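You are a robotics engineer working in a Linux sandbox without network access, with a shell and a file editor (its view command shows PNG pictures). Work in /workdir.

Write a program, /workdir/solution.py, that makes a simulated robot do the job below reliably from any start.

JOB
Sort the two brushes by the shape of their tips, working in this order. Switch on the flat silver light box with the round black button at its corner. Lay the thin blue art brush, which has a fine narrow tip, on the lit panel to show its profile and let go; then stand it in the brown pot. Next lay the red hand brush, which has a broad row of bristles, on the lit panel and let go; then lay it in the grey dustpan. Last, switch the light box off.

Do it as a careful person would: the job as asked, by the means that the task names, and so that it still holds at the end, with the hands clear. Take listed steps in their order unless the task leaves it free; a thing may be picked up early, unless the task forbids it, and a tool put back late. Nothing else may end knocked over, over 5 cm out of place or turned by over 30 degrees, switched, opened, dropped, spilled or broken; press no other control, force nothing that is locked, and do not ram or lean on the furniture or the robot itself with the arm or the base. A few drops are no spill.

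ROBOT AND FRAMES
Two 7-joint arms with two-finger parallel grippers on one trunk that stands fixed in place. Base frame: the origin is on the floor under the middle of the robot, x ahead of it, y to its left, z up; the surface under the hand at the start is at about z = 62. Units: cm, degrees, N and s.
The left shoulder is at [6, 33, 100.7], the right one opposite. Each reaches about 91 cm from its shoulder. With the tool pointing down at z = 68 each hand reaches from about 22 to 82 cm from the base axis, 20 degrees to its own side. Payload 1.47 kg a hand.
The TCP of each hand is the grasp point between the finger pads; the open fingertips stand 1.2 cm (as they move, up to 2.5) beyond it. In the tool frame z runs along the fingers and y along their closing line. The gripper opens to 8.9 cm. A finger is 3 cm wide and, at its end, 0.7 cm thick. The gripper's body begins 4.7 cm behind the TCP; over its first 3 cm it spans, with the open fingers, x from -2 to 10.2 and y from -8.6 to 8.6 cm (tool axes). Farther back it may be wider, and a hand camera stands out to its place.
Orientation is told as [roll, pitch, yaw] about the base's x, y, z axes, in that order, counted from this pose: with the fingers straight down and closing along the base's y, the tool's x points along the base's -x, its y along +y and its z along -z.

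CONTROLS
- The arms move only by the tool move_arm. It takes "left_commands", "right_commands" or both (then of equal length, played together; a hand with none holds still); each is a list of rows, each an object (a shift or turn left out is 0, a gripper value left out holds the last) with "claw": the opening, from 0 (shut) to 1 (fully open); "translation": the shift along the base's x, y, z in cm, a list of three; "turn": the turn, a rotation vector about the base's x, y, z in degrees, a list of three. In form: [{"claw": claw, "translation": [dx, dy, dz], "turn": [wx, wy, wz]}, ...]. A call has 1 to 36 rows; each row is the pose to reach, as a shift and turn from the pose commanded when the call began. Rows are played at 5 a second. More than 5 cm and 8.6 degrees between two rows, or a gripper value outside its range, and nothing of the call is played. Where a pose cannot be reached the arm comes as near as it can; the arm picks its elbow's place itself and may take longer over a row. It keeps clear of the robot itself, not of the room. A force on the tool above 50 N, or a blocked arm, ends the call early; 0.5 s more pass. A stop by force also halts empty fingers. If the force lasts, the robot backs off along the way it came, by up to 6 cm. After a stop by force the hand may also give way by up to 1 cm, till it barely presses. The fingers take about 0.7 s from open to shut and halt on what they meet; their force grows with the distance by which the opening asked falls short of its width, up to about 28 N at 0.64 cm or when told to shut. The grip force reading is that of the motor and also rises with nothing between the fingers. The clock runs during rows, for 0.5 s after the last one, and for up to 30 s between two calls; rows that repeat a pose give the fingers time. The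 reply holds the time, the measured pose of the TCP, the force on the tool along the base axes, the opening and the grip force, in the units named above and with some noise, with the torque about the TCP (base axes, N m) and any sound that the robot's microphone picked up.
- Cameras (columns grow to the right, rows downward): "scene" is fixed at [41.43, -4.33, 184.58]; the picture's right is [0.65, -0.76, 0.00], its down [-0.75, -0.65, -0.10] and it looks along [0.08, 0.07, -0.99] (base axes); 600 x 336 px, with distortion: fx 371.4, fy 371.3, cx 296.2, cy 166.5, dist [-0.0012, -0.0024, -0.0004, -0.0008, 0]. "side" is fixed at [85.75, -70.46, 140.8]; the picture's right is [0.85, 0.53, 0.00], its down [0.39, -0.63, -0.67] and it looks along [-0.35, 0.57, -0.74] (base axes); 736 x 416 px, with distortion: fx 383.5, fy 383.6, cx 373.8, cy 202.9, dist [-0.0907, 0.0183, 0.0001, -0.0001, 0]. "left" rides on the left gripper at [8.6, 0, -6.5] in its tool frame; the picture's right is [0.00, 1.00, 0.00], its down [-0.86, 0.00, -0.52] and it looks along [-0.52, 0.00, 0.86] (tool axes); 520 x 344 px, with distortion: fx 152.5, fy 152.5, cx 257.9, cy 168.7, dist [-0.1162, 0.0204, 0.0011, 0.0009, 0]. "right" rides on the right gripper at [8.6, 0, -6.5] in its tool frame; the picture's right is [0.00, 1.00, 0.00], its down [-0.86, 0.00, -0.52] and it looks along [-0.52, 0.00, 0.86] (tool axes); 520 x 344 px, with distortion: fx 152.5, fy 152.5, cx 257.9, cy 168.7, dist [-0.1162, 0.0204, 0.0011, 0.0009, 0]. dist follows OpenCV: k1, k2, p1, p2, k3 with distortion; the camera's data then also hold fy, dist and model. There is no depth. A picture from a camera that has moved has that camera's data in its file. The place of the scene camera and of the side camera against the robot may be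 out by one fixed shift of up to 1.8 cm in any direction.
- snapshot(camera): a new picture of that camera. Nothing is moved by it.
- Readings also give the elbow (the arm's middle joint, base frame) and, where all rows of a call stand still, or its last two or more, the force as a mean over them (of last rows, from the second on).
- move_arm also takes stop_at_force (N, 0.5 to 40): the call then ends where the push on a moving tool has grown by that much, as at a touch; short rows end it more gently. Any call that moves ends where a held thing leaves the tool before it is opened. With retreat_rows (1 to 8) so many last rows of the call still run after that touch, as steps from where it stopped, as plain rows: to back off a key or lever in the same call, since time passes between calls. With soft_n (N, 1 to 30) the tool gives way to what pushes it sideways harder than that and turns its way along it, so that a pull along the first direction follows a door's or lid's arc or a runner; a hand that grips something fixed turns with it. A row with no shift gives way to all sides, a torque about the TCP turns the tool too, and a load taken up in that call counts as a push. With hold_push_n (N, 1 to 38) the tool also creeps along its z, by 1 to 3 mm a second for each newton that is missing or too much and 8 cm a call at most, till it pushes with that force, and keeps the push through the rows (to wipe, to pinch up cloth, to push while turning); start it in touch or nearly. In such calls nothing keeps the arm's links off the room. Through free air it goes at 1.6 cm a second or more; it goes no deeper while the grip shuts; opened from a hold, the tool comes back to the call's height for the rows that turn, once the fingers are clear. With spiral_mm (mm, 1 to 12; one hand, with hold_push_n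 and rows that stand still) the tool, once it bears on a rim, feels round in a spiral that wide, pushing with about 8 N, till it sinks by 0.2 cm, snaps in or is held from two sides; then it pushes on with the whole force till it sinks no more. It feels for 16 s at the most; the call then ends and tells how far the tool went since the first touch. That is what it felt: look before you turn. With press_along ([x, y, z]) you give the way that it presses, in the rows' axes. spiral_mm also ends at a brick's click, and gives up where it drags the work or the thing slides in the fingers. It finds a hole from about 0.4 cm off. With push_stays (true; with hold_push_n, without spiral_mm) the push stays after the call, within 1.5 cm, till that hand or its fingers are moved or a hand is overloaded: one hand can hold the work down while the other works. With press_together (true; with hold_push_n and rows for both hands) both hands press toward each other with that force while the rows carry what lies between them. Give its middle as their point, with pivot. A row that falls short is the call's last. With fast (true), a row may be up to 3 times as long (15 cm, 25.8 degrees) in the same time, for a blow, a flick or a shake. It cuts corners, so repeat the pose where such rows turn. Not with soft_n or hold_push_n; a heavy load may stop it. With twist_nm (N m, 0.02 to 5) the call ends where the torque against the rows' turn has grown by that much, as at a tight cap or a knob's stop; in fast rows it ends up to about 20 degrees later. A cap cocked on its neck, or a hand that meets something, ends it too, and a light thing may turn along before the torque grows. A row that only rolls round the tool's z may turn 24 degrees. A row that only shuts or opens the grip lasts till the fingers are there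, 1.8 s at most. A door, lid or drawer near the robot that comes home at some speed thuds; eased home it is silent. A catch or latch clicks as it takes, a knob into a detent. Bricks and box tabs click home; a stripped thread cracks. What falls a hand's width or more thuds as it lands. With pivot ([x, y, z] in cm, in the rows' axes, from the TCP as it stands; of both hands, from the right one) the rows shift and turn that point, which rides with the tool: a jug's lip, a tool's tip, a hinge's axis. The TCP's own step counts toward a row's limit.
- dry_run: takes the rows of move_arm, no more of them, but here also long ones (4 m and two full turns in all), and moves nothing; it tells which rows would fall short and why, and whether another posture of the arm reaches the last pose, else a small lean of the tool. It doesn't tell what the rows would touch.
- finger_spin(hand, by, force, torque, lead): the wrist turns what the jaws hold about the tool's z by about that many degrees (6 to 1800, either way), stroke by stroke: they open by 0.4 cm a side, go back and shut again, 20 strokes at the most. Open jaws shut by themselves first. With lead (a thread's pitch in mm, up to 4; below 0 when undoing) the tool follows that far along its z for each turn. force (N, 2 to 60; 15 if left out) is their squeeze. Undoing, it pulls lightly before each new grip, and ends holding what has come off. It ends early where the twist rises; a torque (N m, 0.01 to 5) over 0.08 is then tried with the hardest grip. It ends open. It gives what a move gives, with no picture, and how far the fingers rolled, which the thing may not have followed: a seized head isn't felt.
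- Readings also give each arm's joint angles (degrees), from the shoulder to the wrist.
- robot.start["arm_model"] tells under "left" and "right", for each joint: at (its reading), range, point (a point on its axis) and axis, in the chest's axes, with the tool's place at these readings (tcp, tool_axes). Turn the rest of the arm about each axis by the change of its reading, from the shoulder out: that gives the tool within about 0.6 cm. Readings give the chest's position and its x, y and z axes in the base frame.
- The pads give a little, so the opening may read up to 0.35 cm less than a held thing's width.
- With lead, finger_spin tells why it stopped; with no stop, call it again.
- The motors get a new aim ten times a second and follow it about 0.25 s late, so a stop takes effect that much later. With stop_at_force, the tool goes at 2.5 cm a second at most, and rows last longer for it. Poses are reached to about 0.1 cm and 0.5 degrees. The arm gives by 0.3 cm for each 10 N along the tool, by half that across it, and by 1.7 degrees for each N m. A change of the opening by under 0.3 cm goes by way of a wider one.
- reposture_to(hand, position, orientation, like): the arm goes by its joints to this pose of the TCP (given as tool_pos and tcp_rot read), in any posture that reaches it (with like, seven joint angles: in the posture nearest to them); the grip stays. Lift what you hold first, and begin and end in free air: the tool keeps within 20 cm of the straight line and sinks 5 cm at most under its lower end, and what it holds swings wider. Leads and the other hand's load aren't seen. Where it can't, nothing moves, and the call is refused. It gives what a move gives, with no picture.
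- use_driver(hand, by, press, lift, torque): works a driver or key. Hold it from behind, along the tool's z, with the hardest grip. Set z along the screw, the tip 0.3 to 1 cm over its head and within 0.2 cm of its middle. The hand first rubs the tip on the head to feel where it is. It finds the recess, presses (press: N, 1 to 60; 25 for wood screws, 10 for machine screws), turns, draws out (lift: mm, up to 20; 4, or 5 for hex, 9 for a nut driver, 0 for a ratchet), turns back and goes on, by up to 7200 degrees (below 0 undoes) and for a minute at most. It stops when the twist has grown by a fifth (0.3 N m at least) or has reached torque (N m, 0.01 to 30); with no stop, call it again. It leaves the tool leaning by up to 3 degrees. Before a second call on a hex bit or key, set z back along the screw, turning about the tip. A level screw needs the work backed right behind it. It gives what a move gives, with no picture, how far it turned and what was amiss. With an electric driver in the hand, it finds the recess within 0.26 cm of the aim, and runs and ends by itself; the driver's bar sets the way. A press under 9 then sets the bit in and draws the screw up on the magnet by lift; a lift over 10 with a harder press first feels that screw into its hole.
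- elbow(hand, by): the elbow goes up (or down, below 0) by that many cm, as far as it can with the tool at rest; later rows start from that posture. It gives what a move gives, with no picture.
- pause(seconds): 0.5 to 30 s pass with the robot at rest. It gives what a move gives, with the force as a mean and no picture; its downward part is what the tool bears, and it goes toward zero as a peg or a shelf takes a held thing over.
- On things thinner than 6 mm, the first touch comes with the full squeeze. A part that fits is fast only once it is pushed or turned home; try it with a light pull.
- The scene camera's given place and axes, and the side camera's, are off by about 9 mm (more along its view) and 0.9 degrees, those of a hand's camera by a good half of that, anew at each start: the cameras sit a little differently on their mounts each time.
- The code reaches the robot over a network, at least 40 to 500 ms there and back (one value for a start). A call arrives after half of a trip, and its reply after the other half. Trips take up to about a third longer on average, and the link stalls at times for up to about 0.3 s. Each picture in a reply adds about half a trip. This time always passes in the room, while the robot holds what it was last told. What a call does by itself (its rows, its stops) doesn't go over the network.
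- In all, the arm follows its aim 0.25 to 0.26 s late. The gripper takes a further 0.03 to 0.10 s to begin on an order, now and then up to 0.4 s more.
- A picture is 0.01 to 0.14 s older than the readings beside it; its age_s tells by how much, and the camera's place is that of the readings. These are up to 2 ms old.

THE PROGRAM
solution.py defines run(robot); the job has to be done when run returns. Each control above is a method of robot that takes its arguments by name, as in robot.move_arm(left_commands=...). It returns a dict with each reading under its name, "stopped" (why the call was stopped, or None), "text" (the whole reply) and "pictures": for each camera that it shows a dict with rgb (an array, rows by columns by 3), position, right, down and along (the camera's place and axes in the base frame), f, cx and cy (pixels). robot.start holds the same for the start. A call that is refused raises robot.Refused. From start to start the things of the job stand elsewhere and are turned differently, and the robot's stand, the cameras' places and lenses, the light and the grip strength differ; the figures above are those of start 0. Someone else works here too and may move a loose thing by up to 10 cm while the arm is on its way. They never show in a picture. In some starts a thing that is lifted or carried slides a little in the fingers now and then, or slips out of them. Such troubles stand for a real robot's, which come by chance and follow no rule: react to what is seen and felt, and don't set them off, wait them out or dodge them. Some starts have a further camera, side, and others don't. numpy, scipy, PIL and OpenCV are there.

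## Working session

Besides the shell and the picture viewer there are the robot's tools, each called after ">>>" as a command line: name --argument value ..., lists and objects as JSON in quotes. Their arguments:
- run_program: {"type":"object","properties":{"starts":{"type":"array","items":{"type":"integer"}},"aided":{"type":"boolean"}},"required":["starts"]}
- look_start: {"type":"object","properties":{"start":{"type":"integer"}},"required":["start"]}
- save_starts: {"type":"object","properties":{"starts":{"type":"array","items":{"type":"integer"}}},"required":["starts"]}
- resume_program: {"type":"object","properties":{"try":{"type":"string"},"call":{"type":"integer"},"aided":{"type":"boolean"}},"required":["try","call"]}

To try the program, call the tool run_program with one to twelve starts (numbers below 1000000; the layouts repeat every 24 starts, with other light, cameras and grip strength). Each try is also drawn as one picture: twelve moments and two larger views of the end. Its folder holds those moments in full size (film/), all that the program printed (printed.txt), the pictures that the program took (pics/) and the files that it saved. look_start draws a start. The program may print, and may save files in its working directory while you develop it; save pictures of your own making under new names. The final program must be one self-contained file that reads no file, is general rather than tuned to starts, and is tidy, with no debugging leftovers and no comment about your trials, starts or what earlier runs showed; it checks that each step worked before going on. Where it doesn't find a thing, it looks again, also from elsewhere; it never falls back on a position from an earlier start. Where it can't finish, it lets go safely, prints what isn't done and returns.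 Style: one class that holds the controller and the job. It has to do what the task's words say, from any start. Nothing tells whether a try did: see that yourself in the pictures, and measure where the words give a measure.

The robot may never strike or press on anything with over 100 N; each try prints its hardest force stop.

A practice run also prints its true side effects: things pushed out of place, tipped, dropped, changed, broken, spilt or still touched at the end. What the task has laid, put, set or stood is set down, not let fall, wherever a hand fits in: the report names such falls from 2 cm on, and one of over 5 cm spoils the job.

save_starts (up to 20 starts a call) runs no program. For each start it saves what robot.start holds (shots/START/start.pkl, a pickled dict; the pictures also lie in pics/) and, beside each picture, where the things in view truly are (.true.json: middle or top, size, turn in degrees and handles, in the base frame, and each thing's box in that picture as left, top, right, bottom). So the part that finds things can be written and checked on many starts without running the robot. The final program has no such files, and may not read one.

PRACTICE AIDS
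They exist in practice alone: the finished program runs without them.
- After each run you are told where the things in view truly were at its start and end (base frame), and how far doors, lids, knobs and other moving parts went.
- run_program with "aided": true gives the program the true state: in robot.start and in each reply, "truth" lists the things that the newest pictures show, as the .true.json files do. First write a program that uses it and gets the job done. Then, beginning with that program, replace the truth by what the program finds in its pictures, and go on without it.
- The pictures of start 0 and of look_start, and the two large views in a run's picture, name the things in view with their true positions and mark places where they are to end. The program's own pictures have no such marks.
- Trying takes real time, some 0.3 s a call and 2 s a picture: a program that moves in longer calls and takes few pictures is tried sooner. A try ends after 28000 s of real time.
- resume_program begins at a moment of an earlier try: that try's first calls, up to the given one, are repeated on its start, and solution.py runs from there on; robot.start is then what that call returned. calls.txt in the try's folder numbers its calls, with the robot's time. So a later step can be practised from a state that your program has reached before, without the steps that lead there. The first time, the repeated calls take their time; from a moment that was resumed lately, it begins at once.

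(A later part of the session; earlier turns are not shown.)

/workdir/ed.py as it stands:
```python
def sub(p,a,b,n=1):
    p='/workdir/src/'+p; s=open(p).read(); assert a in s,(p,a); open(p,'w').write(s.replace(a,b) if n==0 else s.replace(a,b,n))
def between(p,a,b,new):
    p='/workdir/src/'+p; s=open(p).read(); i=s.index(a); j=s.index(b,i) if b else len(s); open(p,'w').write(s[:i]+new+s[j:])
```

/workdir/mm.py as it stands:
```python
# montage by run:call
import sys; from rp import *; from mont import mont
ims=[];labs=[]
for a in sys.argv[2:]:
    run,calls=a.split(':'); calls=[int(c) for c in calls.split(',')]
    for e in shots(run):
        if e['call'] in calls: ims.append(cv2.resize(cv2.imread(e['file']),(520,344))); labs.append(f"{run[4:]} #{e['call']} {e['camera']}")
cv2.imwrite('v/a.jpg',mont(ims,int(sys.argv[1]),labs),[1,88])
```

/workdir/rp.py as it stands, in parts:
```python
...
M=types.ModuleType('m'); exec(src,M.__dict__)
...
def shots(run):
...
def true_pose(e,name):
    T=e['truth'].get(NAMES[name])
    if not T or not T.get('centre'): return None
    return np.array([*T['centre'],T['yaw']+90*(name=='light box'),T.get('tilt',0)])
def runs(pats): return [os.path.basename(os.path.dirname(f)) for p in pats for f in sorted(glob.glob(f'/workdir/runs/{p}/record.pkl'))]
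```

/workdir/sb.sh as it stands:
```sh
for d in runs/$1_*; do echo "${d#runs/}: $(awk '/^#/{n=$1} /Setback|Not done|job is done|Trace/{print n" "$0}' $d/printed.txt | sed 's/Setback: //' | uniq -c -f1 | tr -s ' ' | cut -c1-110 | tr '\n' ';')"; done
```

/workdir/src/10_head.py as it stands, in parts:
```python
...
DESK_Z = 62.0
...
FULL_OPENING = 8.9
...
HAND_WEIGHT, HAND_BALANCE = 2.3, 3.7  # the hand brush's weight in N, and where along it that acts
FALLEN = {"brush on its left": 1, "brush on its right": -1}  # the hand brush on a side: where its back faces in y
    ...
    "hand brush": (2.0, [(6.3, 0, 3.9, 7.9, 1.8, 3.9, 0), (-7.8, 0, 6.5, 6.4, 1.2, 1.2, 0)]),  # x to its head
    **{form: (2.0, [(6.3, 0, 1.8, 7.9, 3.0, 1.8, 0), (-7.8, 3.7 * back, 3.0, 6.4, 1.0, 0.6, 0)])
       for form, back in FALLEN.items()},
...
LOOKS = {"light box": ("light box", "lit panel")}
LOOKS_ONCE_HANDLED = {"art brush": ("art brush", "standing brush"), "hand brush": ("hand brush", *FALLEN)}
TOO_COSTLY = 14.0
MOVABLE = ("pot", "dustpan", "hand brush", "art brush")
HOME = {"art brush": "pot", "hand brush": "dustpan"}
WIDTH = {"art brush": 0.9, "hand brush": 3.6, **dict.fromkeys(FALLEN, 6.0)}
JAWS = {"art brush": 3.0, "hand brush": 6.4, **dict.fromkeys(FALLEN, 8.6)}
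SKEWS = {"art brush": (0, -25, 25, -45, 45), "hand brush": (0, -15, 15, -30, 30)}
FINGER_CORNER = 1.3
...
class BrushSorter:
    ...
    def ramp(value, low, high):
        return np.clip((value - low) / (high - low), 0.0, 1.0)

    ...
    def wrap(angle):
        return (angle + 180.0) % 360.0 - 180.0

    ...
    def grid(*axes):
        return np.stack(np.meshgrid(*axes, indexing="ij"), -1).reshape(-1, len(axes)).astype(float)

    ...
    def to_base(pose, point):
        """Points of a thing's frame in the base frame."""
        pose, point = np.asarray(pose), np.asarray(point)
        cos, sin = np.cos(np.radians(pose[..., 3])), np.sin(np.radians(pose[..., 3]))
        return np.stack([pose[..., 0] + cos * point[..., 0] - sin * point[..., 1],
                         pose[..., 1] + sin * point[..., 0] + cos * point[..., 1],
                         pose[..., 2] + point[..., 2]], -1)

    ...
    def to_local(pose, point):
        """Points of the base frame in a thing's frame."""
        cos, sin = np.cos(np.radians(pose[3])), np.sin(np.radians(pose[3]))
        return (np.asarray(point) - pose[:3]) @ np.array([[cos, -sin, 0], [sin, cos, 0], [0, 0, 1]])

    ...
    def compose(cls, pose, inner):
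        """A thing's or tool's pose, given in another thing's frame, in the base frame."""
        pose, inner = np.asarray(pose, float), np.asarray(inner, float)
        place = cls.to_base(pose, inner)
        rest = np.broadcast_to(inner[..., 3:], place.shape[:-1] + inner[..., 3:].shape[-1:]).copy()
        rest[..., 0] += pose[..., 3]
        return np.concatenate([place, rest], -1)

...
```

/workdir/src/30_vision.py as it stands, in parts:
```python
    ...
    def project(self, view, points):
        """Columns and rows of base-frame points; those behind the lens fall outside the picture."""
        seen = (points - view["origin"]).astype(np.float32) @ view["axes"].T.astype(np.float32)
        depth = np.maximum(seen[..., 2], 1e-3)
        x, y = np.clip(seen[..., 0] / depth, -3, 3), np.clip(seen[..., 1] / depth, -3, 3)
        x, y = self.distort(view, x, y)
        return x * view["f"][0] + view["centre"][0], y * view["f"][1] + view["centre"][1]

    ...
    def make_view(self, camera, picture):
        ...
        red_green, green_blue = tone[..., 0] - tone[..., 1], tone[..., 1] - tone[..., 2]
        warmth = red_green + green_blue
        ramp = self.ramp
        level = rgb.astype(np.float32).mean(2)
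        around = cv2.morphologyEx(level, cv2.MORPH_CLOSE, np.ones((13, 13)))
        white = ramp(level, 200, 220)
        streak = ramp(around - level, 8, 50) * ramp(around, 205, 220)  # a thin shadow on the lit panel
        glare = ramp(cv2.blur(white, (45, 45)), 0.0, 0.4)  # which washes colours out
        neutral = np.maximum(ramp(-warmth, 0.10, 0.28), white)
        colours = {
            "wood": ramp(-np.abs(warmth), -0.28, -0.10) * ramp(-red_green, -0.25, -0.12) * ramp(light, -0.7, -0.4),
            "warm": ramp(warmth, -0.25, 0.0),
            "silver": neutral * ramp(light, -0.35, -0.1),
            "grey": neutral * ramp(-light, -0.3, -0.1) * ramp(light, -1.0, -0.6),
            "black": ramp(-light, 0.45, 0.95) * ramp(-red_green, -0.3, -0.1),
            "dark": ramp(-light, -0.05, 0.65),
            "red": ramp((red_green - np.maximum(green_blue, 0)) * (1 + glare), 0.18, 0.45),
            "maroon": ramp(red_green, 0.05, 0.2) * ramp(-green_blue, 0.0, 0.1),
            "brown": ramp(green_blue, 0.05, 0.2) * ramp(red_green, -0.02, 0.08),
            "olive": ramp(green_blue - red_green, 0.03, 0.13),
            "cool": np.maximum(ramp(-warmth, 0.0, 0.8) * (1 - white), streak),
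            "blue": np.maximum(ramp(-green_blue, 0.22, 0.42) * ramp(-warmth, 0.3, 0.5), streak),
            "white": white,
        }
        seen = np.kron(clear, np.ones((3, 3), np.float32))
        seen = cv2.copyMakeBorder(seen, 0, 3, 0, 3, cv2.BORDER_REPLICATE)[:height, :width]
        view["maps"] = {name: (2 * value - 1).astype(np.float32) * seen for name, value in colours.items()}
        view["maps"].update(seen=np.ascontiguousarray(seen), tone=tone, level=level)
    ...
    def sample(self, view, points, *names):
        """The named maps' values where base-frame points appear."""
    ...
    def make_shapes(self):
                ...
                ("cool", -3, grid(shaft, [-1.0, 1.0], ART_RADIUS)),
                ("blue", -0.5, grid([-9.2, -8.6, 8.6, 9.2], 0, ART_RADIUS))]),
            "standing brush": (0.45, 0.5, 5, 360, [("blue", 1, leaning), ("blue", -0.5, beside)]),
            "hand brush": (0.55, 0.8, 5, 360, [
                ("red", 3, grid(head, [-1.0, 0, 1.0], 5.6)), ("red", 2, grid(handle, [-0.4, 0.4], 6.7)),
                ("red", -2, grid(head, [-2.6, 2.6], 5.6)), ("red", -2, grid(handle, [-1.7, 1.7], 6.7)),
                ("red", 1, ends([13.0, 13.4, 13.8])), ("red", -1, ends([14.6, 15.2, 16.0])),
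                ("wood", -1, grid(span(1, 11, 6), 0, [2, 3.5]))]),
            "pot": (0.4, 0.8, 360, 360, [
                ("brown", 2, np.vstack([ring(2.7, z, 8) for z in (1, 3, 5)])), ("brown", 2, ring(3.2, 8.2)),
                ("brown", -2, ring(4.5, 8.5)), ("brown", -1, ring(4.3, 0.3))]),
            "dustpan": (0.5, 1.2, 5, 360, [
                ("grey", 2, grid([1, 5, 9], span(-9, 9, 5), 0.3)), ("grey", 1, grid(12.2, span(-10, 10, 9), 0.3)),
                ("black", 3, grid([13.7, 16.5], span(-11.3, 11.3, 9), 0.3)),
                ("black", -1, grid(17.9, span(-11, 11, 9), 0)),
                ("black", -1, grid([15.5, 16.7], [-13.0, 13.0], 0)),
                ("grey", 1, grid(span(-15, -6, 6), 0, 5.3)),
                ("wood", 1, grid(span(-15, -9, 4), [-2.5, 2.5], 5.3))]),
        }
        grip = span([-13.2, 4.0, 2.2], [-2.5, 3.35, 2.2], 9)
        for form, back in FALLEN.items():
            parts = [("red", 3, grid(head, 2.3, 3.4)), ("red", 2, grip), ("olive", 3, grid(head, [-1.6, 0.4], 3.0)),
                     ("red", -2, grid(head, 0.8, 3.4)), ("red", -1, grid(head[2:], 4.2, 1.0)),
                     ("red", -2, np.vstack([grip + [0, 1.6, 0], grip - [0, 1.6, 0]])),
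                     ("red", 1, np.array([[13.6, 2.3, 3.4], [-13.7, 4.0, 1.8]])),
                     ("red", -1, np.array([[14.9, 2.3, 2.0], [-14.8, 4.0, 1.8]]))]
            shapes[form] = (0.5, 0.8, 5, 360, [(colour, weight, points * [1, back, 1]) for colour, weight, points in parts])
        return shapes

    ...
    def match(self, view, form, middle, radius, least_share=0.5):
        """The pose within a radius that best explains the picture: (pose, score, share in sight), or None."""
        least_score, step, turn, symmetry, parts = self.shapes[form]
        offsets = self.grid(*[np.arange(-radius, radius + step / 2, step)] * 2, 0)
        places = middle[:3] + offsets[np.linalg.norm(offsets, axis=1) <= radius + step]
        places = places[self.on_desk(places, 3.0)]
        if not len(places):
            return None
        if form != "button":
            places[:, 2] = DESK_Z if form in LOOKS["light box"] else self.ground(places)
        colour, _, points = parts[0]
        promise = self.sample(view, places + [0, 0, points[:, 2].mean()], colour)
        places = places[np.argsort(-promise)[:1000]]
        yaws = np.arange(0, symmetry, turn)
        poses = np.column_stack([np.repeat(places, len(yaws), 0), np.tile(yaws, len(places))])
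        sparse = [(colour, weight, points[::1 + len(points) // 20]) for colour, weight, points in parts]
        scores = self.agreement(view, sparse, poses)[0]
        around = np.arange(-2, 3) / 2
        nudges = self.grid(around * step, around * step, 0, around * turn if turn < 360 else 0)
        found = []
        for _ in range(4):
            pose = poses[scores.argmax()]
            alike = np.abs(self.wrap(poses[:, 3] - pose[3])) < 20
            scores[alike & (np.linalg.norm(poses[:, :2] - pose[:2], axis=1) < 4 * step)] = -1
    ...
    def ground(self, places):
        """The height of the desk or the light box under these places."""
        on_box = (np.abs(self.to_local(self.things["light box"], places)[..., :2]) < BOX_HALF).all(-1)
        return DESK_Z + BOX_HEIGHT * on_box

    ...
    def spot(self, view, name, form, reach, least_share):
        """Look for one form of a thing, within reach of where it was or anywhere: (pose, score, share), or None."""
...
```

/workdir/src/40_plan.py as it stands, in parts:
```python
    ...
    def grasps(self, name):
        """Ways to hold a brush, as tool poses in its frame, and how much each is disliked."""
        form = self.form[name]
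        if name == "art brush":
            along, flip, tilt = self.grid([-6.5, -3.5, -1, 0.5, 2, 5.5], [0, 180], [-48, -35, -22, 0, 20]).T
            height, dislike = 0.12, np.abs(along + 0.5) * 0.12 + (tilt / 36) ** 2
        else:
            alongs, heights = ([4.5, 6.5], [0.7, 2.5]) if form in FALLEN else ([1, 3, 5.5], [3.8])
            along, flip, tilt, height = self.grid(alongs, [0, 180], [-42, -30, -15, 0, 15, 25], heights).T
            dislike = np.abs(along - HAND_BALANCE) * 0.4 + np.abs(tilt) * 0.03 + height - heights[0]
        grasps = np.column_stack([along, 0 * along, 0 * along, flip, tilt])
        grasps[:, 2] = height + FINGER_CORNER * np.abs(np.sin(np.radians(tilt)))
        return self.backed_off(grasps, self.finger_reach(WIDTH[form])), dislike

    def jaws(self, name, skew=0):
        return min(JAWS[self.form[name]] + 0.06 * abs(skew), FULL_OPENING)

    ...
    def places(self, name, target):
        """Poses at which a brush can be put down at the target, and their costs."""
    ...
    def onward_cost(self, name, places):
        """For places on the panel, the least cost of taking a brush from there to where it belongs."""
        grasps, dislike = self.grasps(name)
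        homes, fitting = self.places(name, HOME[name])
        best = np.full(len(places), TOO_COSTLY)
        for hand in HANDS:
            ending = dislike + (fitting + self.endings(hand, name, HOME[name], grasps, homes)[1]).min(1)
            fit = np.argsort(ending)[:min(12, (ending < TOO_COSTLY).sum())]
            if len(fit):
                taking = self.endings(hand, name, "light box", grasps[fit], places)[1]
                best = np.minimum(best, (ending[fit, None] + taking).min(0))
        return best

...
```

```bash
cd /workdir; ./sb.sh 018; ls runs/018_start37 | head; for s in 37 38 40; do echo "== $s"; awk '/not in the fingers/{f=1} f' runs/018_start$s/printed.txt | grep -E '^   (hand brush|plan_grasp|between|out_of|set_down|in hand)|Setback' | sed 's/np.float64//' | cut -c1-150 | head -$([ $s = 38 ] && echo 60 || echo 14); done
```

```text
018_start23:  1 #84 The job is done.;
018_start37:  1 #77 the hand brush is not in the fingers; 5 #96 the hand brush was not found; 1 #175 Not done: lay the hand brush on the lit panel; lay the hand brush in the dustpan;
018_start38:  1 #62 the hand brush is not in the fingers; 1 #78 the hand brush does not lie well within the light box; 1 #99 the hand brush is not in the fingers; 5 #108 the hand brush is not between the fingers; 1 #159 Not done: lay the hand brush in the dustpan;
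018_start40:  1 #76 the hand brush is not in the fingers; 5 #96 the hand brush was not found; 1 #175 Not done: lay the hand brush in the dustpan;
calls.txt
film
film.png
pics
printed.txt
record.pkl
solution.py
== 37
Setback: the hand brush is not in the fingers
   hand brush: False [  62.2    4.9   64.2 -450.5]  dinf sc [0, 0, 0] 
   hand brush: False [  62.2    4.9   64.2 -450.5]  dinf sc [0, 0, 0, 0, 0, 0, 0, 0, 0] 
   hand brush: False [  62.2    4.9   64.2 -450.5]  dinf sc [0, 0, 0] 
   hand brush: False [  62.2    4.9   64.2 -450.5]  dinf sc [0, 0, 0] 
   hand brush: False [  62.2    4.9   64.2 -450.5]  dinf sc [0, 0, 0] 
   hand brush: False [  62.2    4.9   64.2 -450.5]  dinf sc [0, 0, 0] 
   hand brush: False [  62.2    4.9   64.2 -450.5]  dinf sc [0, 0, 0] 
   hand brush: False [  62.2    4.9   64.2 -450.5]  dinf sc [] 
Setback: the hand brush was not found
   hand brush: False [  62.2    4.9   64.2 -450.5]  dinf sc [0, 0, 0] 
   hand brush: False [  62.2    4.9   64.2 -450.5]  dinf sc [0, 0, 0, 0, 0, 0, 0, 0, 0] 
   hand brush: False [  62.2    4.9   64.2 -450.5]  dinf sc [0, 0, 0] 
   hand brush: False [  62.2    4.9   64.2 -450.5]  dinf sc [0, 0, 0] 
== 38
Setback: the hand brush is not in the fingers
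   hand brush: True [ 43.7 -10.2  62.   83. ] brush on its right d1.0 sc [(0.62, 1.0), (0.58, 0.99), (0.78, 0.99)] err [-1.  -1.1] -0 tilt 90
   plan_grasp ['hand brush', 'light box'] -> ((5.797488750078015), 'right', array([ 4.,  0.,  3.,  0., 15.]), 0)  (1.5s)
   hand brush: True [43.5 -7.8 62.  84. ] brush on its right d0.7 sc [(0.57, 0.79), (0.68, 0.97), (0.83, 0.97)] err [-1.2  1.3] 1 tilt 90
   plan_grasp ['hand brush', 'light box'] -> ((5.512980321607479), 'right', array([4.5, 0. , 2.8, 0. , 0. ]), 0)  (1.5s)
   hand brush: True [43.6 -9.1 62.  85.7] brush on its right d0.9 sc [(0.56, 0.67), (0.62, 1.0), (0.84, 0.87)] err [-1.1 -0. ] 3 tilt 90
   between_fingers ['right', 'hand brush'] -> True  (0.0s)
   out_of_balance ['right'] -> False  (0.0s)
   set_down [] -> 0.1266987869025371  (0.0s)
   hand brush: True [61.2 -0.2 64.2 90.6] brush on its right d0.9 sc [(0.48, 0.68), (0.51, 0.81), (0.56, 0.87)] err [-1.2 -0.5] 1 tilt 90
Setback: the hand brush does not lie well within the light box
   plan_grasp ['hand brush', 'light box'] -> ((5.344779251652435), 'right', array([ 4.,  0.,  3.,  0., 15.]), 0)  (1.2s)
   hand brush: True [61.2 -0.2 64.2 90.5] brush on its right d0.8 sc [(0.49, 0.63), (0.57, 0.88), (0.65, 0.87)] err [-1.2 -0.5] 1 tilt 90
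   between_fingers ['right', 'hand brush'] -> True  (0.0s)
   out_of_balance ['right'] -> False  (0.0s)
   set_down [] -> 0.07121320230631056  (0.0s)
   hand brush: True [61.1  5.6 64.2 92.7] brush on its right d0.9 sc [(0.44, 0.63), (0.54, 1.0), (0.69, 0.87)] err [-1.1 -0.5] 2 tilt 90
   plan_grasp ['hand brush', 'dustpan'] -> ((5.3852967814521335), 'right', array([ 4.,  0.,  3.,  0., 15.]), 0)  (0.4s)
   plan_grasp ['hand brush', 'dustpan'] -> ((5.3852967814521335), 'right', array([ 4.,  0.,  3.,  0., 15.]), 0)  (0.4s)
   hand brush: True [61.3  5.1 64.2 91.7] brush on its right d0.8 sc [(0.47, 0.63), (0.61, 0.96), (0.69, 0.87)] err [-0.9 -1. ] 1 tilt 90
   between_fingers ['right', 'hand brush'] -> True  (0.0s)
   out_of_balance ['right'] -> False  (0.0s)
Setback: the hand brush is not in the fingers
   hand brush: True [ 74.6 -20.5  62.  288.1]  d0.9 sc [(0.59, 1.0), 0, 0] err [1.3 0.6] -177 tilt 90
   plan_grasp ['hand brush', 'dustpan'] -> ((5.357935030102475), 'right', array([ 0.4,  0. ,  6.5,  0. , 15. ]), 0)  (0.7s)
   plan_grasp ['hand brush', 'dustpan'] -> ((5.357935030102475), 'right', array([ 0.4,  0. ,  6.5,  0. , 15. ]), 0)  (0.7s)
   hand brush: True [ 73.3 -24.8  62.  104.9] brush on its right d0.8 sc [(0.63, 0.99), (0.65, 1.0), (0.79, 1.0)] err [-0.  -3.7] -0 tilt 90
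   plan_grasp ['hand brush', 'dustpan'] -> ((4.899549295580012), 'right', array([  4.5,   0. ,   2.8, 180. ,   0. ]), 0)  (0.4s)
   hand brush: True [ 73.1 -24.5  62.  106.6] brush on its right d0.7 sc [(0.65, 1.0), (0.65, 1.0), (0.83, 1.0)] err [-0.2 -3.4] 2 tilt 90
Setback: the hand brush is not between the fingers
   hand brush: True [ 74.6 -21.5  62.  288.3]  d0.9 sc [(0.64, 1.0), 0, 0] err [ 1.3 -0.4] -177 tilt 90
   plan_grasp ['hand brush', 'dustpan'] -> ((6.2717329572713325), 'right', array([ 0.4,  0. ,  6.5,  0. , 15. ]), 0)  (0.6s)
   plan_grasp ['hand brush', 'dustpan'] -> ((6.2717329572713325), 'right', array([ 0.4,  0. ,  6.5,  0. , 15. ]), 0)  (0.6s)
   hand brush: True [ 73.1 -24.9  62.  107. ] brush on its right d0.8 sc [(0.64, 0.88), (0.64, 1.0), (0.8, 1.0)] err [-0.2 -3.8] 2 tilt 90
   plan_grasp ['hand brush', 'dustpan'] -> ((5.2612683737460175), 'right', array([  4.5,   0. ,   2.8, 180. ,   0. ]), 0)  (0.4s)
   hand brush: True [ 73.2 -24.5  62.  106.3] brush on its right d0.7 sc [(0.64, 1.0), (0.63, 1.0), (0.84, 1.0)] err [-0.1 -3.4] 1 tilt 90
Setback: the hand brush is not between the fingers
   hand brush: True [ 73.8 -26.   62.  107.1] brush on its right d0.9 sc [(0.63, 1.0), 0, (0.63, 1.0)] err [ 0.5 -4.9] 2 tilt 90
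   plan_grasp ['hand brush', 'dustpan'] -> ((6.114181900828795), 'right', array([6.5, 0. , 2.8, 0. , 0. ]), 0)  (0.3s)
   plan_grasp ['hand brush', 'dustpan'] -> ((6.114181900828795), 'right', array([6.5, 0. , 2.8, 0. , 0. ]), 0)  (0.3s)
   hand brush: True [ 72.7 -22.   62.  106.5] brush on its right d0.7 sc [(0.53, 0.83), (0.64, 1.0), (0.71, 0.97)] err [-0.6 -0.9] 1 tilt 90
   plan_grasp ['hand brush', 'dustpan'] -> ((6.562939373175579), 'right', array([  4.5,   0. ,   4.6, 180. ,   0. ]), 0)  (0.3s)
   hand brush: True [ 73.2 -24.7  62.  107. ] brush on its right d0.8 sc [(0.66, 1.0), (0.57, 1.0), (0.81, 1.0)] err [-0.1 -3.6] 2 tilt 90
   plan_grasp ['hand brush', 'dustpan'] -> ((5.301223691542498), 'right', array([  4.5,   0. ,   2.8, 180. ,   0. ]), 0)  (0.3s)
   hand brush: True [ 73.1 -24.6  62.  106.3] brush on its right d0.7 sc [(0.65, 1.0), (0.64, 1.0), (0.83, 1.0)] err [-0.2 -3.5] 1 tilt 90
Setback: the hand brush is not between the fingers
   hand brush: True [ 74.2 -19.9  62.  290.2]  d0.9 sc [(0.63, 1.0), 0, 0] err [0.9 1.2] -175 tilt 90
   plan_grasp ['hand brush', 'dustpan'] -> ((4.774380027722957), 'right', array([1. , 0. , 6.2, 0. , 0. ]), 0)  (0.7s)
   plan_grasp ['hand brush', 'dustpan'] -> ((4.774380027722957), 'right', array([1. , 0. , 6.2, 0. , 0. ]), 0)  (0.7s)
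   hand brush: True [ 72.9 -24.2  62.  107.1] brush on its right d0.8 sc [(0.59, 0.97), (0.64, 1.0), (0.76, 1.0)] err [-0.4 -3.1] 2 tilt 90
   plan_grasp ['hand brush', 'dustpan'] -> ((4.935463866278042), 'right', array([  4.5,   0. ,   2.8, 180. ,   0. ]), 0)  (0.3s)
   hand brush: True [ 73.1 -24.6  62.  105.9] brush on its right d0.7 sc [(0.65, 1.0), (0.64, 1.0), (0.86, 1.0)] err [-0.2 -3.5] 1 tilt 90
Setback: the hand brush is not between the fingers
   hand brush: True [ 74.1 -19.7  62.  290.2]  d0.8 sc [(0.62, 1.0), 0, 0] err [0.8 1.4] -175 tilt 90
   plan_grasp ['hand brush', 'dustpan'] -> ((4.629468839467961), 'right', array([1. , 0. , 6.2, 0. , 0. ]), 0)  (0.6s)
   plan_grasp ['hand brush', 'dustpan'] -> ((4.629468839467961), 'right', array([1. , 0. , 6.2, 0. , 0. ]), 0)  (0.6s)
   hand brush: True [ 72.8 -23.9  62.  104.6] brush on its right d0.8 sc [(0.63, 1.0), (0.64, 1.0), (0.76, 1.0)] err [-0.5 -2.8] -0 tilt 90
   plan_grasp ['hand brush', 'dustpan'] -> ((4.801116030879291), 'right', array([  4.5,   0. ,   2.8, 180. ,   0. ]), 0)  (0.3s)
   hand brush: True [ 73.1 -24.6  62.  106.1] brush on its right d0.7 sc [(0.65, 1.0), (0.64, 1.0), (0.81, 1.0)] err [-0.2 -3.5] 1 tilt 90
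Setback: the hand brush is not between the fingers
== 40
Setback: the hand brush is not in the fingers
   hand brush: False [  62.    -2.9   64.2 -452.4]  dinf sc [0, 0, 0] 
   hand brush: False [  62.    -2.9   64.2 -452.4]  dinf sc [0, 0, 0, 0, 0, 0, 0, 0, 0] 
   hand brush: False [  62.    -2.9   64.2 -452.4]  dinf sc [0, 0, 0] 
   hand brush: False [  62.    -2.9   64.2 -452.4]  dinf sc [0, 0, 0] 
   hand brush: False [  62.    -2.9   64.2 -452.4]  dinf sc [0, 0, 0] 
   hand brush: False [  62.    -2.9   64.2 -452.4]  dinf sc [0, 0, 0] 
   hand brush: False [  62.    -2.9   64.2 -452.4]  dinf sc [0, 0, 0] 
   hand brush: False [  62.    -2.9   64.2 -452.4]  dinf sc [] 
Setback: the hand brush was not found
   hand brush: False [  62.    -2.9   64.2 -452.4]  dinf sc [0, 0, 0] 
   hand brush: False [  62.    -2.9   64.2 -452.4]  dinf sc [0, 0, 0, 0, 0, 0, 0, 0, 0] 
   hand brush: False [  62.    -2.9   64.2 -452.4]  dinf sc [0, 0, 0] 
   hand brush: False [  62.    -2.9   64.2 -452.4]  dinf sc [0, 0, 0] 
```

```bash
cd /workdir && grep -n -A3 'not in the fingers' runs/018_start{37,40,38}/printed.txt | grep snap; python3 mm.py 3 018_start37:79,87 018_start40:78,86 018_start38:78,101,103,105,107; ls runs/018_start37/pics | wc -l
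```

```text
runs/018_start37/printed.txt-146-#79 snap right
runs/018_start40/printed.txt-148-#78 snap right
runs/018_start38/printed.txt-121-#64 snap right
runs/018_start38/printed.txt-197-#101 snap right
144
```

View /workdir/v/a.jpg

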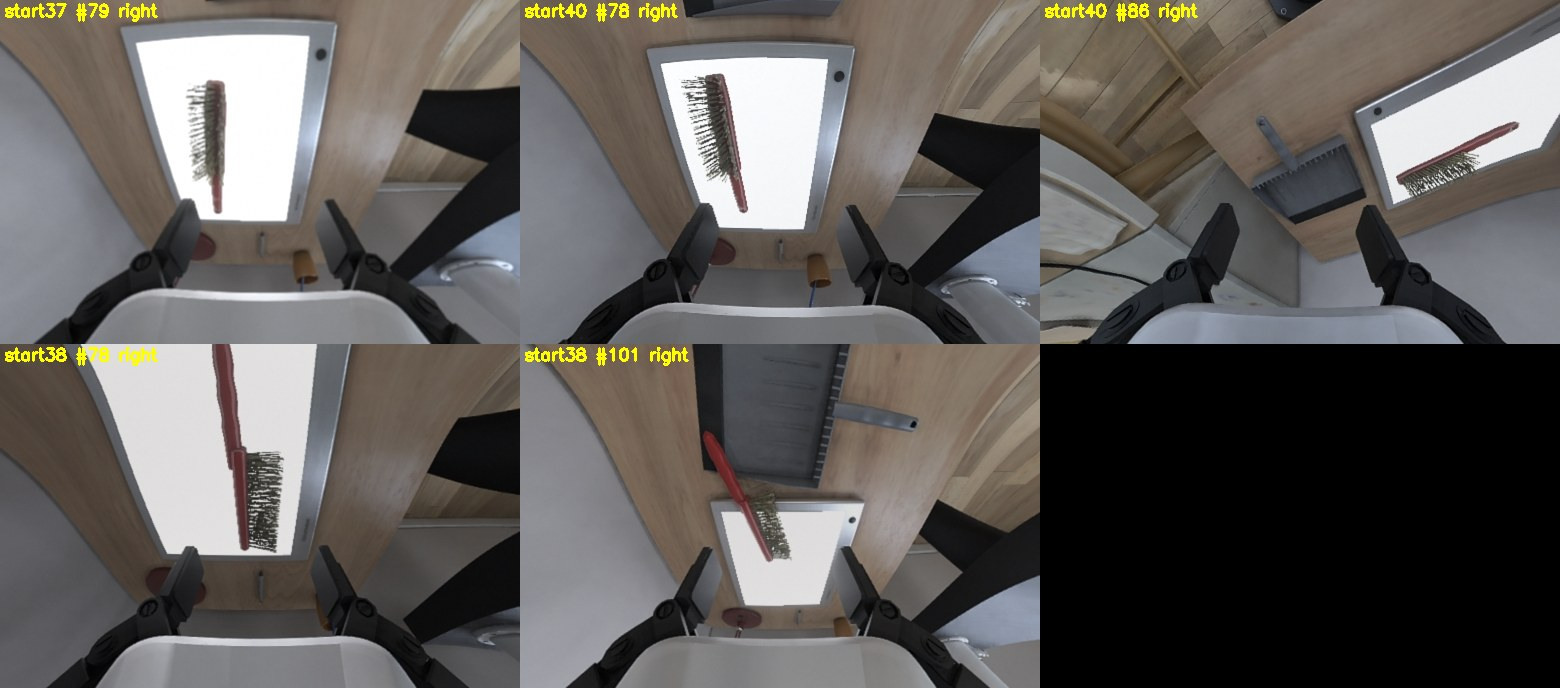

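```bash
cd /workdir && cat > /tmp/a.py <<'E'
import sys; sys.path.insert(0,'/workdir')
from rp import *
ims=[]
for run,call,back in (('018_start37',79,1),('018_start40',78,1),('018_start38',78,-1),('018_start38',64,-1),('018_start38',101,-1)):
  for e in shots(run):
    if e['call']==call:
        B,v,p=e['make']()
        T=true_pose(e,'hand brush'); form=[f for f,b in M.FALLEN.items() if b==back][0]
        tp=B.compose(np.array([T[0],T[1],T[2]-1.8,T[3]]),[0,-1.05*back,0,0]); print(run,call,T,e['truth']['hand brush'].get('foot_top_z'))
        im=cv2.resize(p['rgb'][...,::-1].copy(),None,fx=3,fy=3,interpolation=cv2.INTER_CUBIC)
        m=cv2.resize(np.dstack([0*v['maps']['red'],(v['maps']['olive']+1)*127,(v['maps']['red']+1)*127]).astype(np.uint8),None,fx=3,fy=3)
        print([(c,w,round(float(B.sample(v,B.to_base(tp,pts),c).mean()),2)) for c,w,pts in B.shapes[form][-1]])
        for c,w,pts in B.shapes[form][-1]:
            for x,y in zip(*B.project(v,B.to_base(tp,pts))):
                for I in (im,m): cv2.circle(I,(int(3*x+1),int(3*y+1)),2,((0,255,255) if c=='red' else (255,255,0)) if w>0 else (255,0,0),-1)
        x,y=B.project(v,tp[:3]+[0,0,3]); x=int(np.clip(3*x-160,0,1560-320)); y=int(np.clip(3*y-300,0,1032-600))
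        ims.append(np.vstack([im[y:y+600,x:x+320],m[y:y+600,x:x+320]]))
cv2.imwrite('/workdir/v/a.jpg',np.hstack(ims))
E
python3 /tmp/a.py
```

```text
018_start37 79 [ 70.3   6.2  67.2 -96.  177. ] [62.5, 72.0]
[('red', 3, -1.0), ('red', 2, -1.0), ('olive', 3, -0.99), ('red', -2, -1.0), ('red', -1, -1.0), ('red', -2, -0.8), ('red', 1, -1.0), ('red', -1, -1.0)]
018_start40 78 [ 70.9  -2.6  67.2 -86.  177. ] [62.5, 72.0]
[('red', 3, -1.0), ('red', 2, -1.0), ('olive', 3, -1.0), ('red', -2, -1.0), ('red', -1, -1.0), ('red', -2, -1.0), ('red', 1, -1.0), ('red', -1, -1.0)]
018_start38 78 [62.4  0.3 66.  90.  90. ] [64.2, 67.8]
[('red', 3, 0.97), ('red', 2, 0.89), ('olive', 3, -0.53), ('red', -2, -1.0), ('red', -1, -1.0), ('red', -2, -0.86), ('red', 1, -0.47), ('red', -1, -0.21)]
018_start38 64 [44.7 -9.1 63.8 83.  90. ] [62.0, 65.6]
[('red', 3, 0.95), ('red', 2, 1.0), ('olive', 3, 0.56), ('red', -2, -1.0), ('red', -1, -1.0), ('red', -2, -1.0), ('red', 1, 0.32), ('red', -1, -0.96)]
018_start38 101 [ 73.3 -21.1  66.  105.   90. ] [64.2, 67.8]
[('red', 3, 0.65), ('red', 2, 1.0), ('olive', 3, -0.39), ('red', -2, -1.0), ('red', -1, -1.0), ('red', -2, -0.85), ('red', 1, 0.0), ('red', -1, -1.0)]
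```

View /workdir/v/a.jpg

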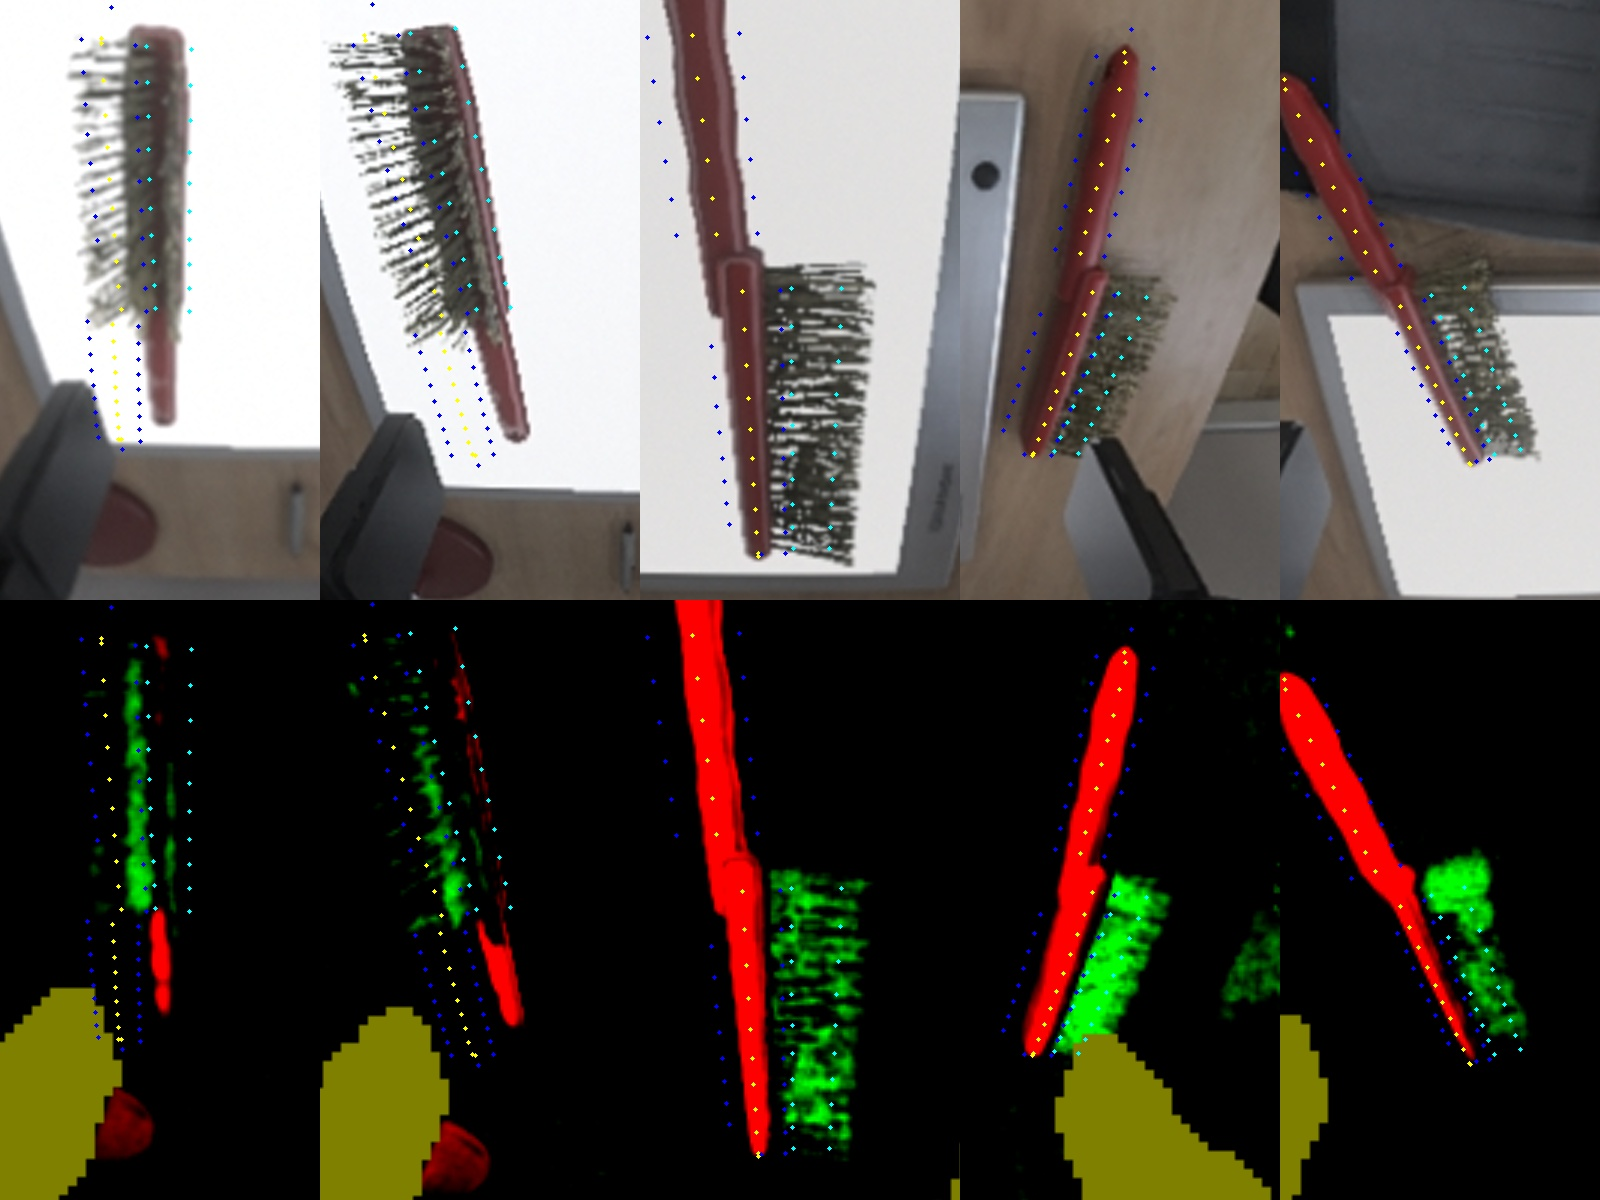

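```bash
cd /workdir && python3 - <<'E'
from ed import *
sub('30_vision.py','''        neutral = np.maximum''','''        red = ramp((red_green - np.maximum(green_blue, 0)) * (1 + glare), 0.18, 0.45)
        olive = np.maximum(ramp((green_blue - red_green) * (1 + glare), 0.03, 0.13), streak * (1 - red))
        neutral = np.maximum''')
sub('30_vision.py','"red": ramp((red_green - np.maximum(green_blue, 0)) * (1 + glare), 0.18, 0.45),','"red": red,')
sub('30_vision.py','"olive": ramp(green_blue - red_green, 0.03, 0.13),','"bristly": ramp(cv2.blur(olive, (5, 5)), 0.05, 0.45),')
between('30_vision.py','''        grip = span([-13.2''','''        return shapes''','''        grip = span([-13.2, 4.0, 2.2], [-2.5, 3.35, 2.2], 9)
        parts = [("red", 3, grid(head, 2.3, 3.4)), ("red", 2, grip), ("bristly", 3, grid(head, [-1.6, 0.4], 3.0)),
                 ("red", -2, grid(head, 0.8, 3.4)), ("red", -1, grid(head[2:], 4.2, 1.0)),
                 ("red", -2, np.vstack([grip + [0, 1.6, 0], grip - [0, 1.6, 0]])),
                 ("red", 1, np.array([[13.2, 2.3, 3.4], [-13.5, 4.0, 1.8]])),
                 ("red", -1, np.array([[15.1, 2.3, 2.0], [-15.0, 4.0, 1.8]]))]
        for form, back in ON_SIDE.items():
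            shapes[form] = (0.5, 0.8, 5, 360, [(*part[:2], part[2] * [1, back, 1]) for part in parts])
''')
sub('30_vision.py','''            "pot": (0.4''','''            "brush on its back": (0.4, 0.8, 5, 360, [
                ("bristly", 3, grid(head[1:], [-1.0, 1.0], 5.5)), ("red", 3, grid(handle[:-2], 0, 1.2)),
                ("red", -2, grid(handle[:-2], [-1.8, 1.8], 1.2)), ("red", -2, grid(head[1:-1], 0, 6.0)),
                ("wood", -1, grid(head, [-1.0, 1.0], 2.0)), ("white", -1, grid(head, [-1.0, 1.0], 2.0)),
                ("red", -1, grid([-14.8, -15.6], 0, 1.0)), ("bristly", -1, grid(15.5, [-1.0, 1.0], [2.0, 5.5]))]),
            "pot": (0.4''')
sub('30_vision.py','''        if form != "button":
            places[:, 2] = DESK_Z if form in LOOKS["light box"] else self.ground(places)
''','''        loose = form not in ("button", *LOOKS["light box"])
        if form != "button":
            places[:, 2] = self.ground(places) if loose else DESK_Z
''')
sub('30_vision.py','''        sparse = [''','''        if form in LOOKS_ONCE_HANDLED["hand brush"]:
            poses[:, 2] = self.ground(self.to_base(poses, [HAND_BALANCE, 0, 0]))
        sparse = [''')
sub('30_vision.py','''        loose = form not in ("button", *LOOKS["light box"])
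        if form != "button":
            places[:, 2] = self.ground(places) if loose else DESK_Z
''','''        if form != "button":
            places[:, 2] = DESK_Z if form in LOOKS["light box"] else self.ground(places)
''')
sub('10_head.py','FALLEN','ON_SIDE',0); sub('40_plan.py','FALLEN','ON_SIDE',0)
sub('10_head.py','''    **{form: (2.0''','''    "brush on its back": (2.0, [(6.3, 0, 3.4, 7.9, 1.8, 3.4, 0), (-7.8, 0, 1.2, 6.4, 1.2, 1.2, 0)]),
    **{form: (2.0''')
between('10_head.py','LOOKS_ONCE','TOO_COSTLY','''LOOKS_ONCE_HANDLED = {"art brush": ("art brush", "standing brush"),
                      "hand brush": ("hand brush", "brush on its back", *ON_SIDE)}
''')
between('10_head.py','WIDTH = ','SKEWS','''WIDTH = {"art brush": 0.9, "hand brush": 3.6, "brush on its back": 3.6, **dict.fromkeys(ON_SIDE, 6.0)}
TIP_HEIGHTS = {"art brush": [0.12], "hand brush": [3.8], "brush on its back": [1.0, 2.5],
               **dict.fromkeys(ON_SIDE, [0.7, 2.5])}  # of the fingers above a brush's support, the best first
''')
sub('10_head.py','"hand brush": (0, -15, 15, -30, 30)}','''"hand brush": (0, -15, 15, -30, 30),
         "brush on its back": (0, -25, 25)}''')
between('40_plan.py','''        if name == "art brush":
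            along, flip''','''        grasps = np.column_stack([along, 0''','''        heights = TIP_HEIGHTS[form]
        if name == "art brush":
            along, flip, tilt, height = self.grid(
                [-6.5, -3.5, -1, 0.5, 2, 5.5], [0, 180], [-48, -35, -22, 0, 20], heights).T
            dislike = np.abs(along + 0.5) * 0.12 + (tilt / 36) ** 2
        else:
            along, flip, tilt, height = self.grid(
                [1, 3, 5.5] if form == name else [4.5, 6.5], [0, 180], [-42, -30, -15, 0, 15, 25], heights).T
            dislike = np.abs(along - HAND_BALANCE) * 0.4 + np.abs(tilt) * 0.03 + height - heights[0]
''')
sub('40_plan.py','min(JAWS[self.form[name]] + 0.06 * abs(skew), FULL_OPENING)','min(1.2 * WIDTH[self.form[name]] + 2.0 + 0.06 * abs(skew), FULL_OPENING)')
E
grep -n JAWS src/*.py debug_tail.py tp.py
cat > ef.py <<'E'
# forms of the hand brush on recorded runs
import sys; from rp import *
name='hand brush'; F=M.LOOKS_ONCE_HANDLED[name]; rows=[]; seen=set()
for run in runs(sys.argv[1:]):
    for e in shots(run):
        if e['state']['held']==name or e['camera']=='scene' and e['call']<10: continue
        T=true_pose(e,name)
        if T is None or name not in e['state']['things'] or 'desk' not in e['state']['things']: continue
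        o=np.array(e['readings'].get(e['camera']+'_tool_pos',[0,0,0])); key=(run,e['camera'],*np.round(o/3),*np.round(T[:2]))
        if key in seen or np.linalg.norm(o[:2]-T[:2])>14 or o[2]<T[2]+8: continue
        seen.add(key)
        B,v,p=e['make'](); B.things[name]=np.array([T[0]+2,T[1]-3,62,0]); out=[]
        for f in F:
            h=B.spot(v,name,f,13,0.45); out.append(h)
        if not any(out): print(run,e['call'],T[4],'NONE'); continue
        k=max(range(4),key=lambda i:-9 if not out[i] else out[i][1]-0.05*0.7/out[i][2]**3); h=out[k]
        err=B.to_local(np.array([T[0],T[1],T[2],T[3]]),h[0][:3])
        ok=(k==0 and T[4]<30) or (k==1 and T[4]>150) or (k>1 and 60<T[4]<130)
        print(run[4:],e['call'],f'tilt {T[4]:.0f}',k,'' if ok else 'WRONG',err,f'{B.wrap(h[0][3]-T[3]):.0f}',[(round(x[1],2),round(x[2],2)) if x else 0 for x in out])
E
python3 ef.py '018_*'
```

```text
start23 49 tilt 0 0  [ 0.1  0.1 -3.9] -0 [(1.0, 1.0), (0.48, 1.0), 0, 0]
start23 59 tilt 0 0  [-0.1  0.  -3.9] -0 [(0.99, 1.0), (0.49, 1.0), 0, 0]
start23 62 tilt 0 0  [-0.5 -0.2 -3.9] 0 [(0.94, 0.96), (0.47, 1.0), 0, 0]
start23 76 tilt 1 0  [ 0.  -0.2 -4.3] 0 [(0.97, 0.97), (0.66, 0.95), 0, 0]
start37 13 tilt 0 0  [ 0.6 -0.  -3.9] 0 [(0.98, 1.0), (0.52, 1.0), (0.51, 1.0), 0]
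start37 68 tilt 0 0  [ 0.3 -0.  -3.9] -0 [(1.0, 1.0), (0.49, 1.0), 0, 0]
start37 79 tilt 177 1  [ 1.6  0.4 -3. ] 2 [0, (0.8, 1.0), 0, 0]
start37 96 tilt 177 1  [ 0.1  0.8 -3. ] 2 [0, (0.8, 1.0), 0, 0]
start37 98 tilt 177 1  [ 1.  -0.4 -3. ] -3 [0, (0.72, 0.99), 0, 0]
start38 10 tilt 0 1 WRONG [ 1.8 -3.1 -3.9] -169 [0, (0.4, 0.71), 0, 0]
start38 53 tilt 0 0  [ 0.6 -0.  -3.9] 0 [(0.94, 0.94), (0.48, 0.8), (0.53, 0.97), 0]
start38 64 tilt 90 3  [-0.2  1.  -1.8] 0 [(0.62, 1.0), (0.8, 0.91), (0.64, 1.0), (0.96, 0.98)]
start38 66 tilt 90 3  [-0.3  1.2 -1.8] 2 [(0.56, 0.79), (0.72, 1.0), (0.7, 0.97), (0.85, 0.9)]
start38 68 tilt 90 3  [ 0.2  1.1 -1.8] 1 [(0.55, 0.66), (0.68, 1.0), (0.63, 0.84), (0.87, 0.87)]
start38 78 tilt 90 3  [-0.1  1.3 -1.8] -0 [(0.48, 0.68), (0.65, 1.0), (0.57, 0.97), (0.8, 0.87)]
start38 80 tilt 90 3  [-1.   1.1 -1.8] 1 [(0.5, 0.63), (0.62, 1.0), (0.64, 1.0), (0.81, 0.87)]
start38 90 tilt 90 3  [-0.9  1.1 -1.8] 3 [(0.43, 0.63), (0.6, 0.96), (0.63, 1.0), (0.81, 0.87)]
start38 101 tilt 90 3  [ 0.3  0.4 -4. ] 0 [(0.59, 1.0), (0.63, 1.0), (0.52, 1.0), (0.92, 1.0)]
start38 104 tilt 90 3  [-3.   1.2 -4. ] 2 [(0.62, 0.97), (0.78, 1.0), (0.65, 1.0), (0.89, 1.0)]
start38 106 tilt 90 3  [-3.2  1.  -4. ] 2 [(0.65, 1.0), (0.75, 1.0), (0.65, 1.0), (0.92, 1.0)]
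start38 111 tilt 90 3  [-0.9  0.9 -4. ] 1 [(0.64, 1.0), (0.69, 1.0), (0.62, 1.0), (0.89, 1.0)]
start38 126 tilt 90 3  [-0.2  1.1 -4. ] 0 [(0.66, 1.0), (0.76, 1.0), (0.65, 1.0), (0.9, 1.0)]
start38 135 tilt 90 3  [-2.4  1.3 -4. ] 2 [(0.63, 1.0), (0.84, 1.0), (0.65, 1.0), (0.94, 1.0)]
start40 54 tilt 0 0  [ 0.8 -0.1 -3.9] -1 [(0.88, 0.89), (0.58, 0.96), 0, 0]
start40 64 tilt 0 0  [ 0.3 -0.2 -3.9] 0 [(0.87, 0.88), (0.41, 1.0), 0, 0]
start40 78 tilt 177 1  [ 1.5  0.8 -3. ] 2 [0, (0.86, 1.0), 0, 0]
start40 96 tilt 177 1  [-0.3  0.1 -3. ] -0 [0, (0.83, 1.0), (0.56, 1.0), (0.6, 1.0)]
start40 98 tilt 177 1  [ 1.9 -0.2 -3. ] -3 [0, (0.82, 0.93), (0.51, 1.0), 0]
```

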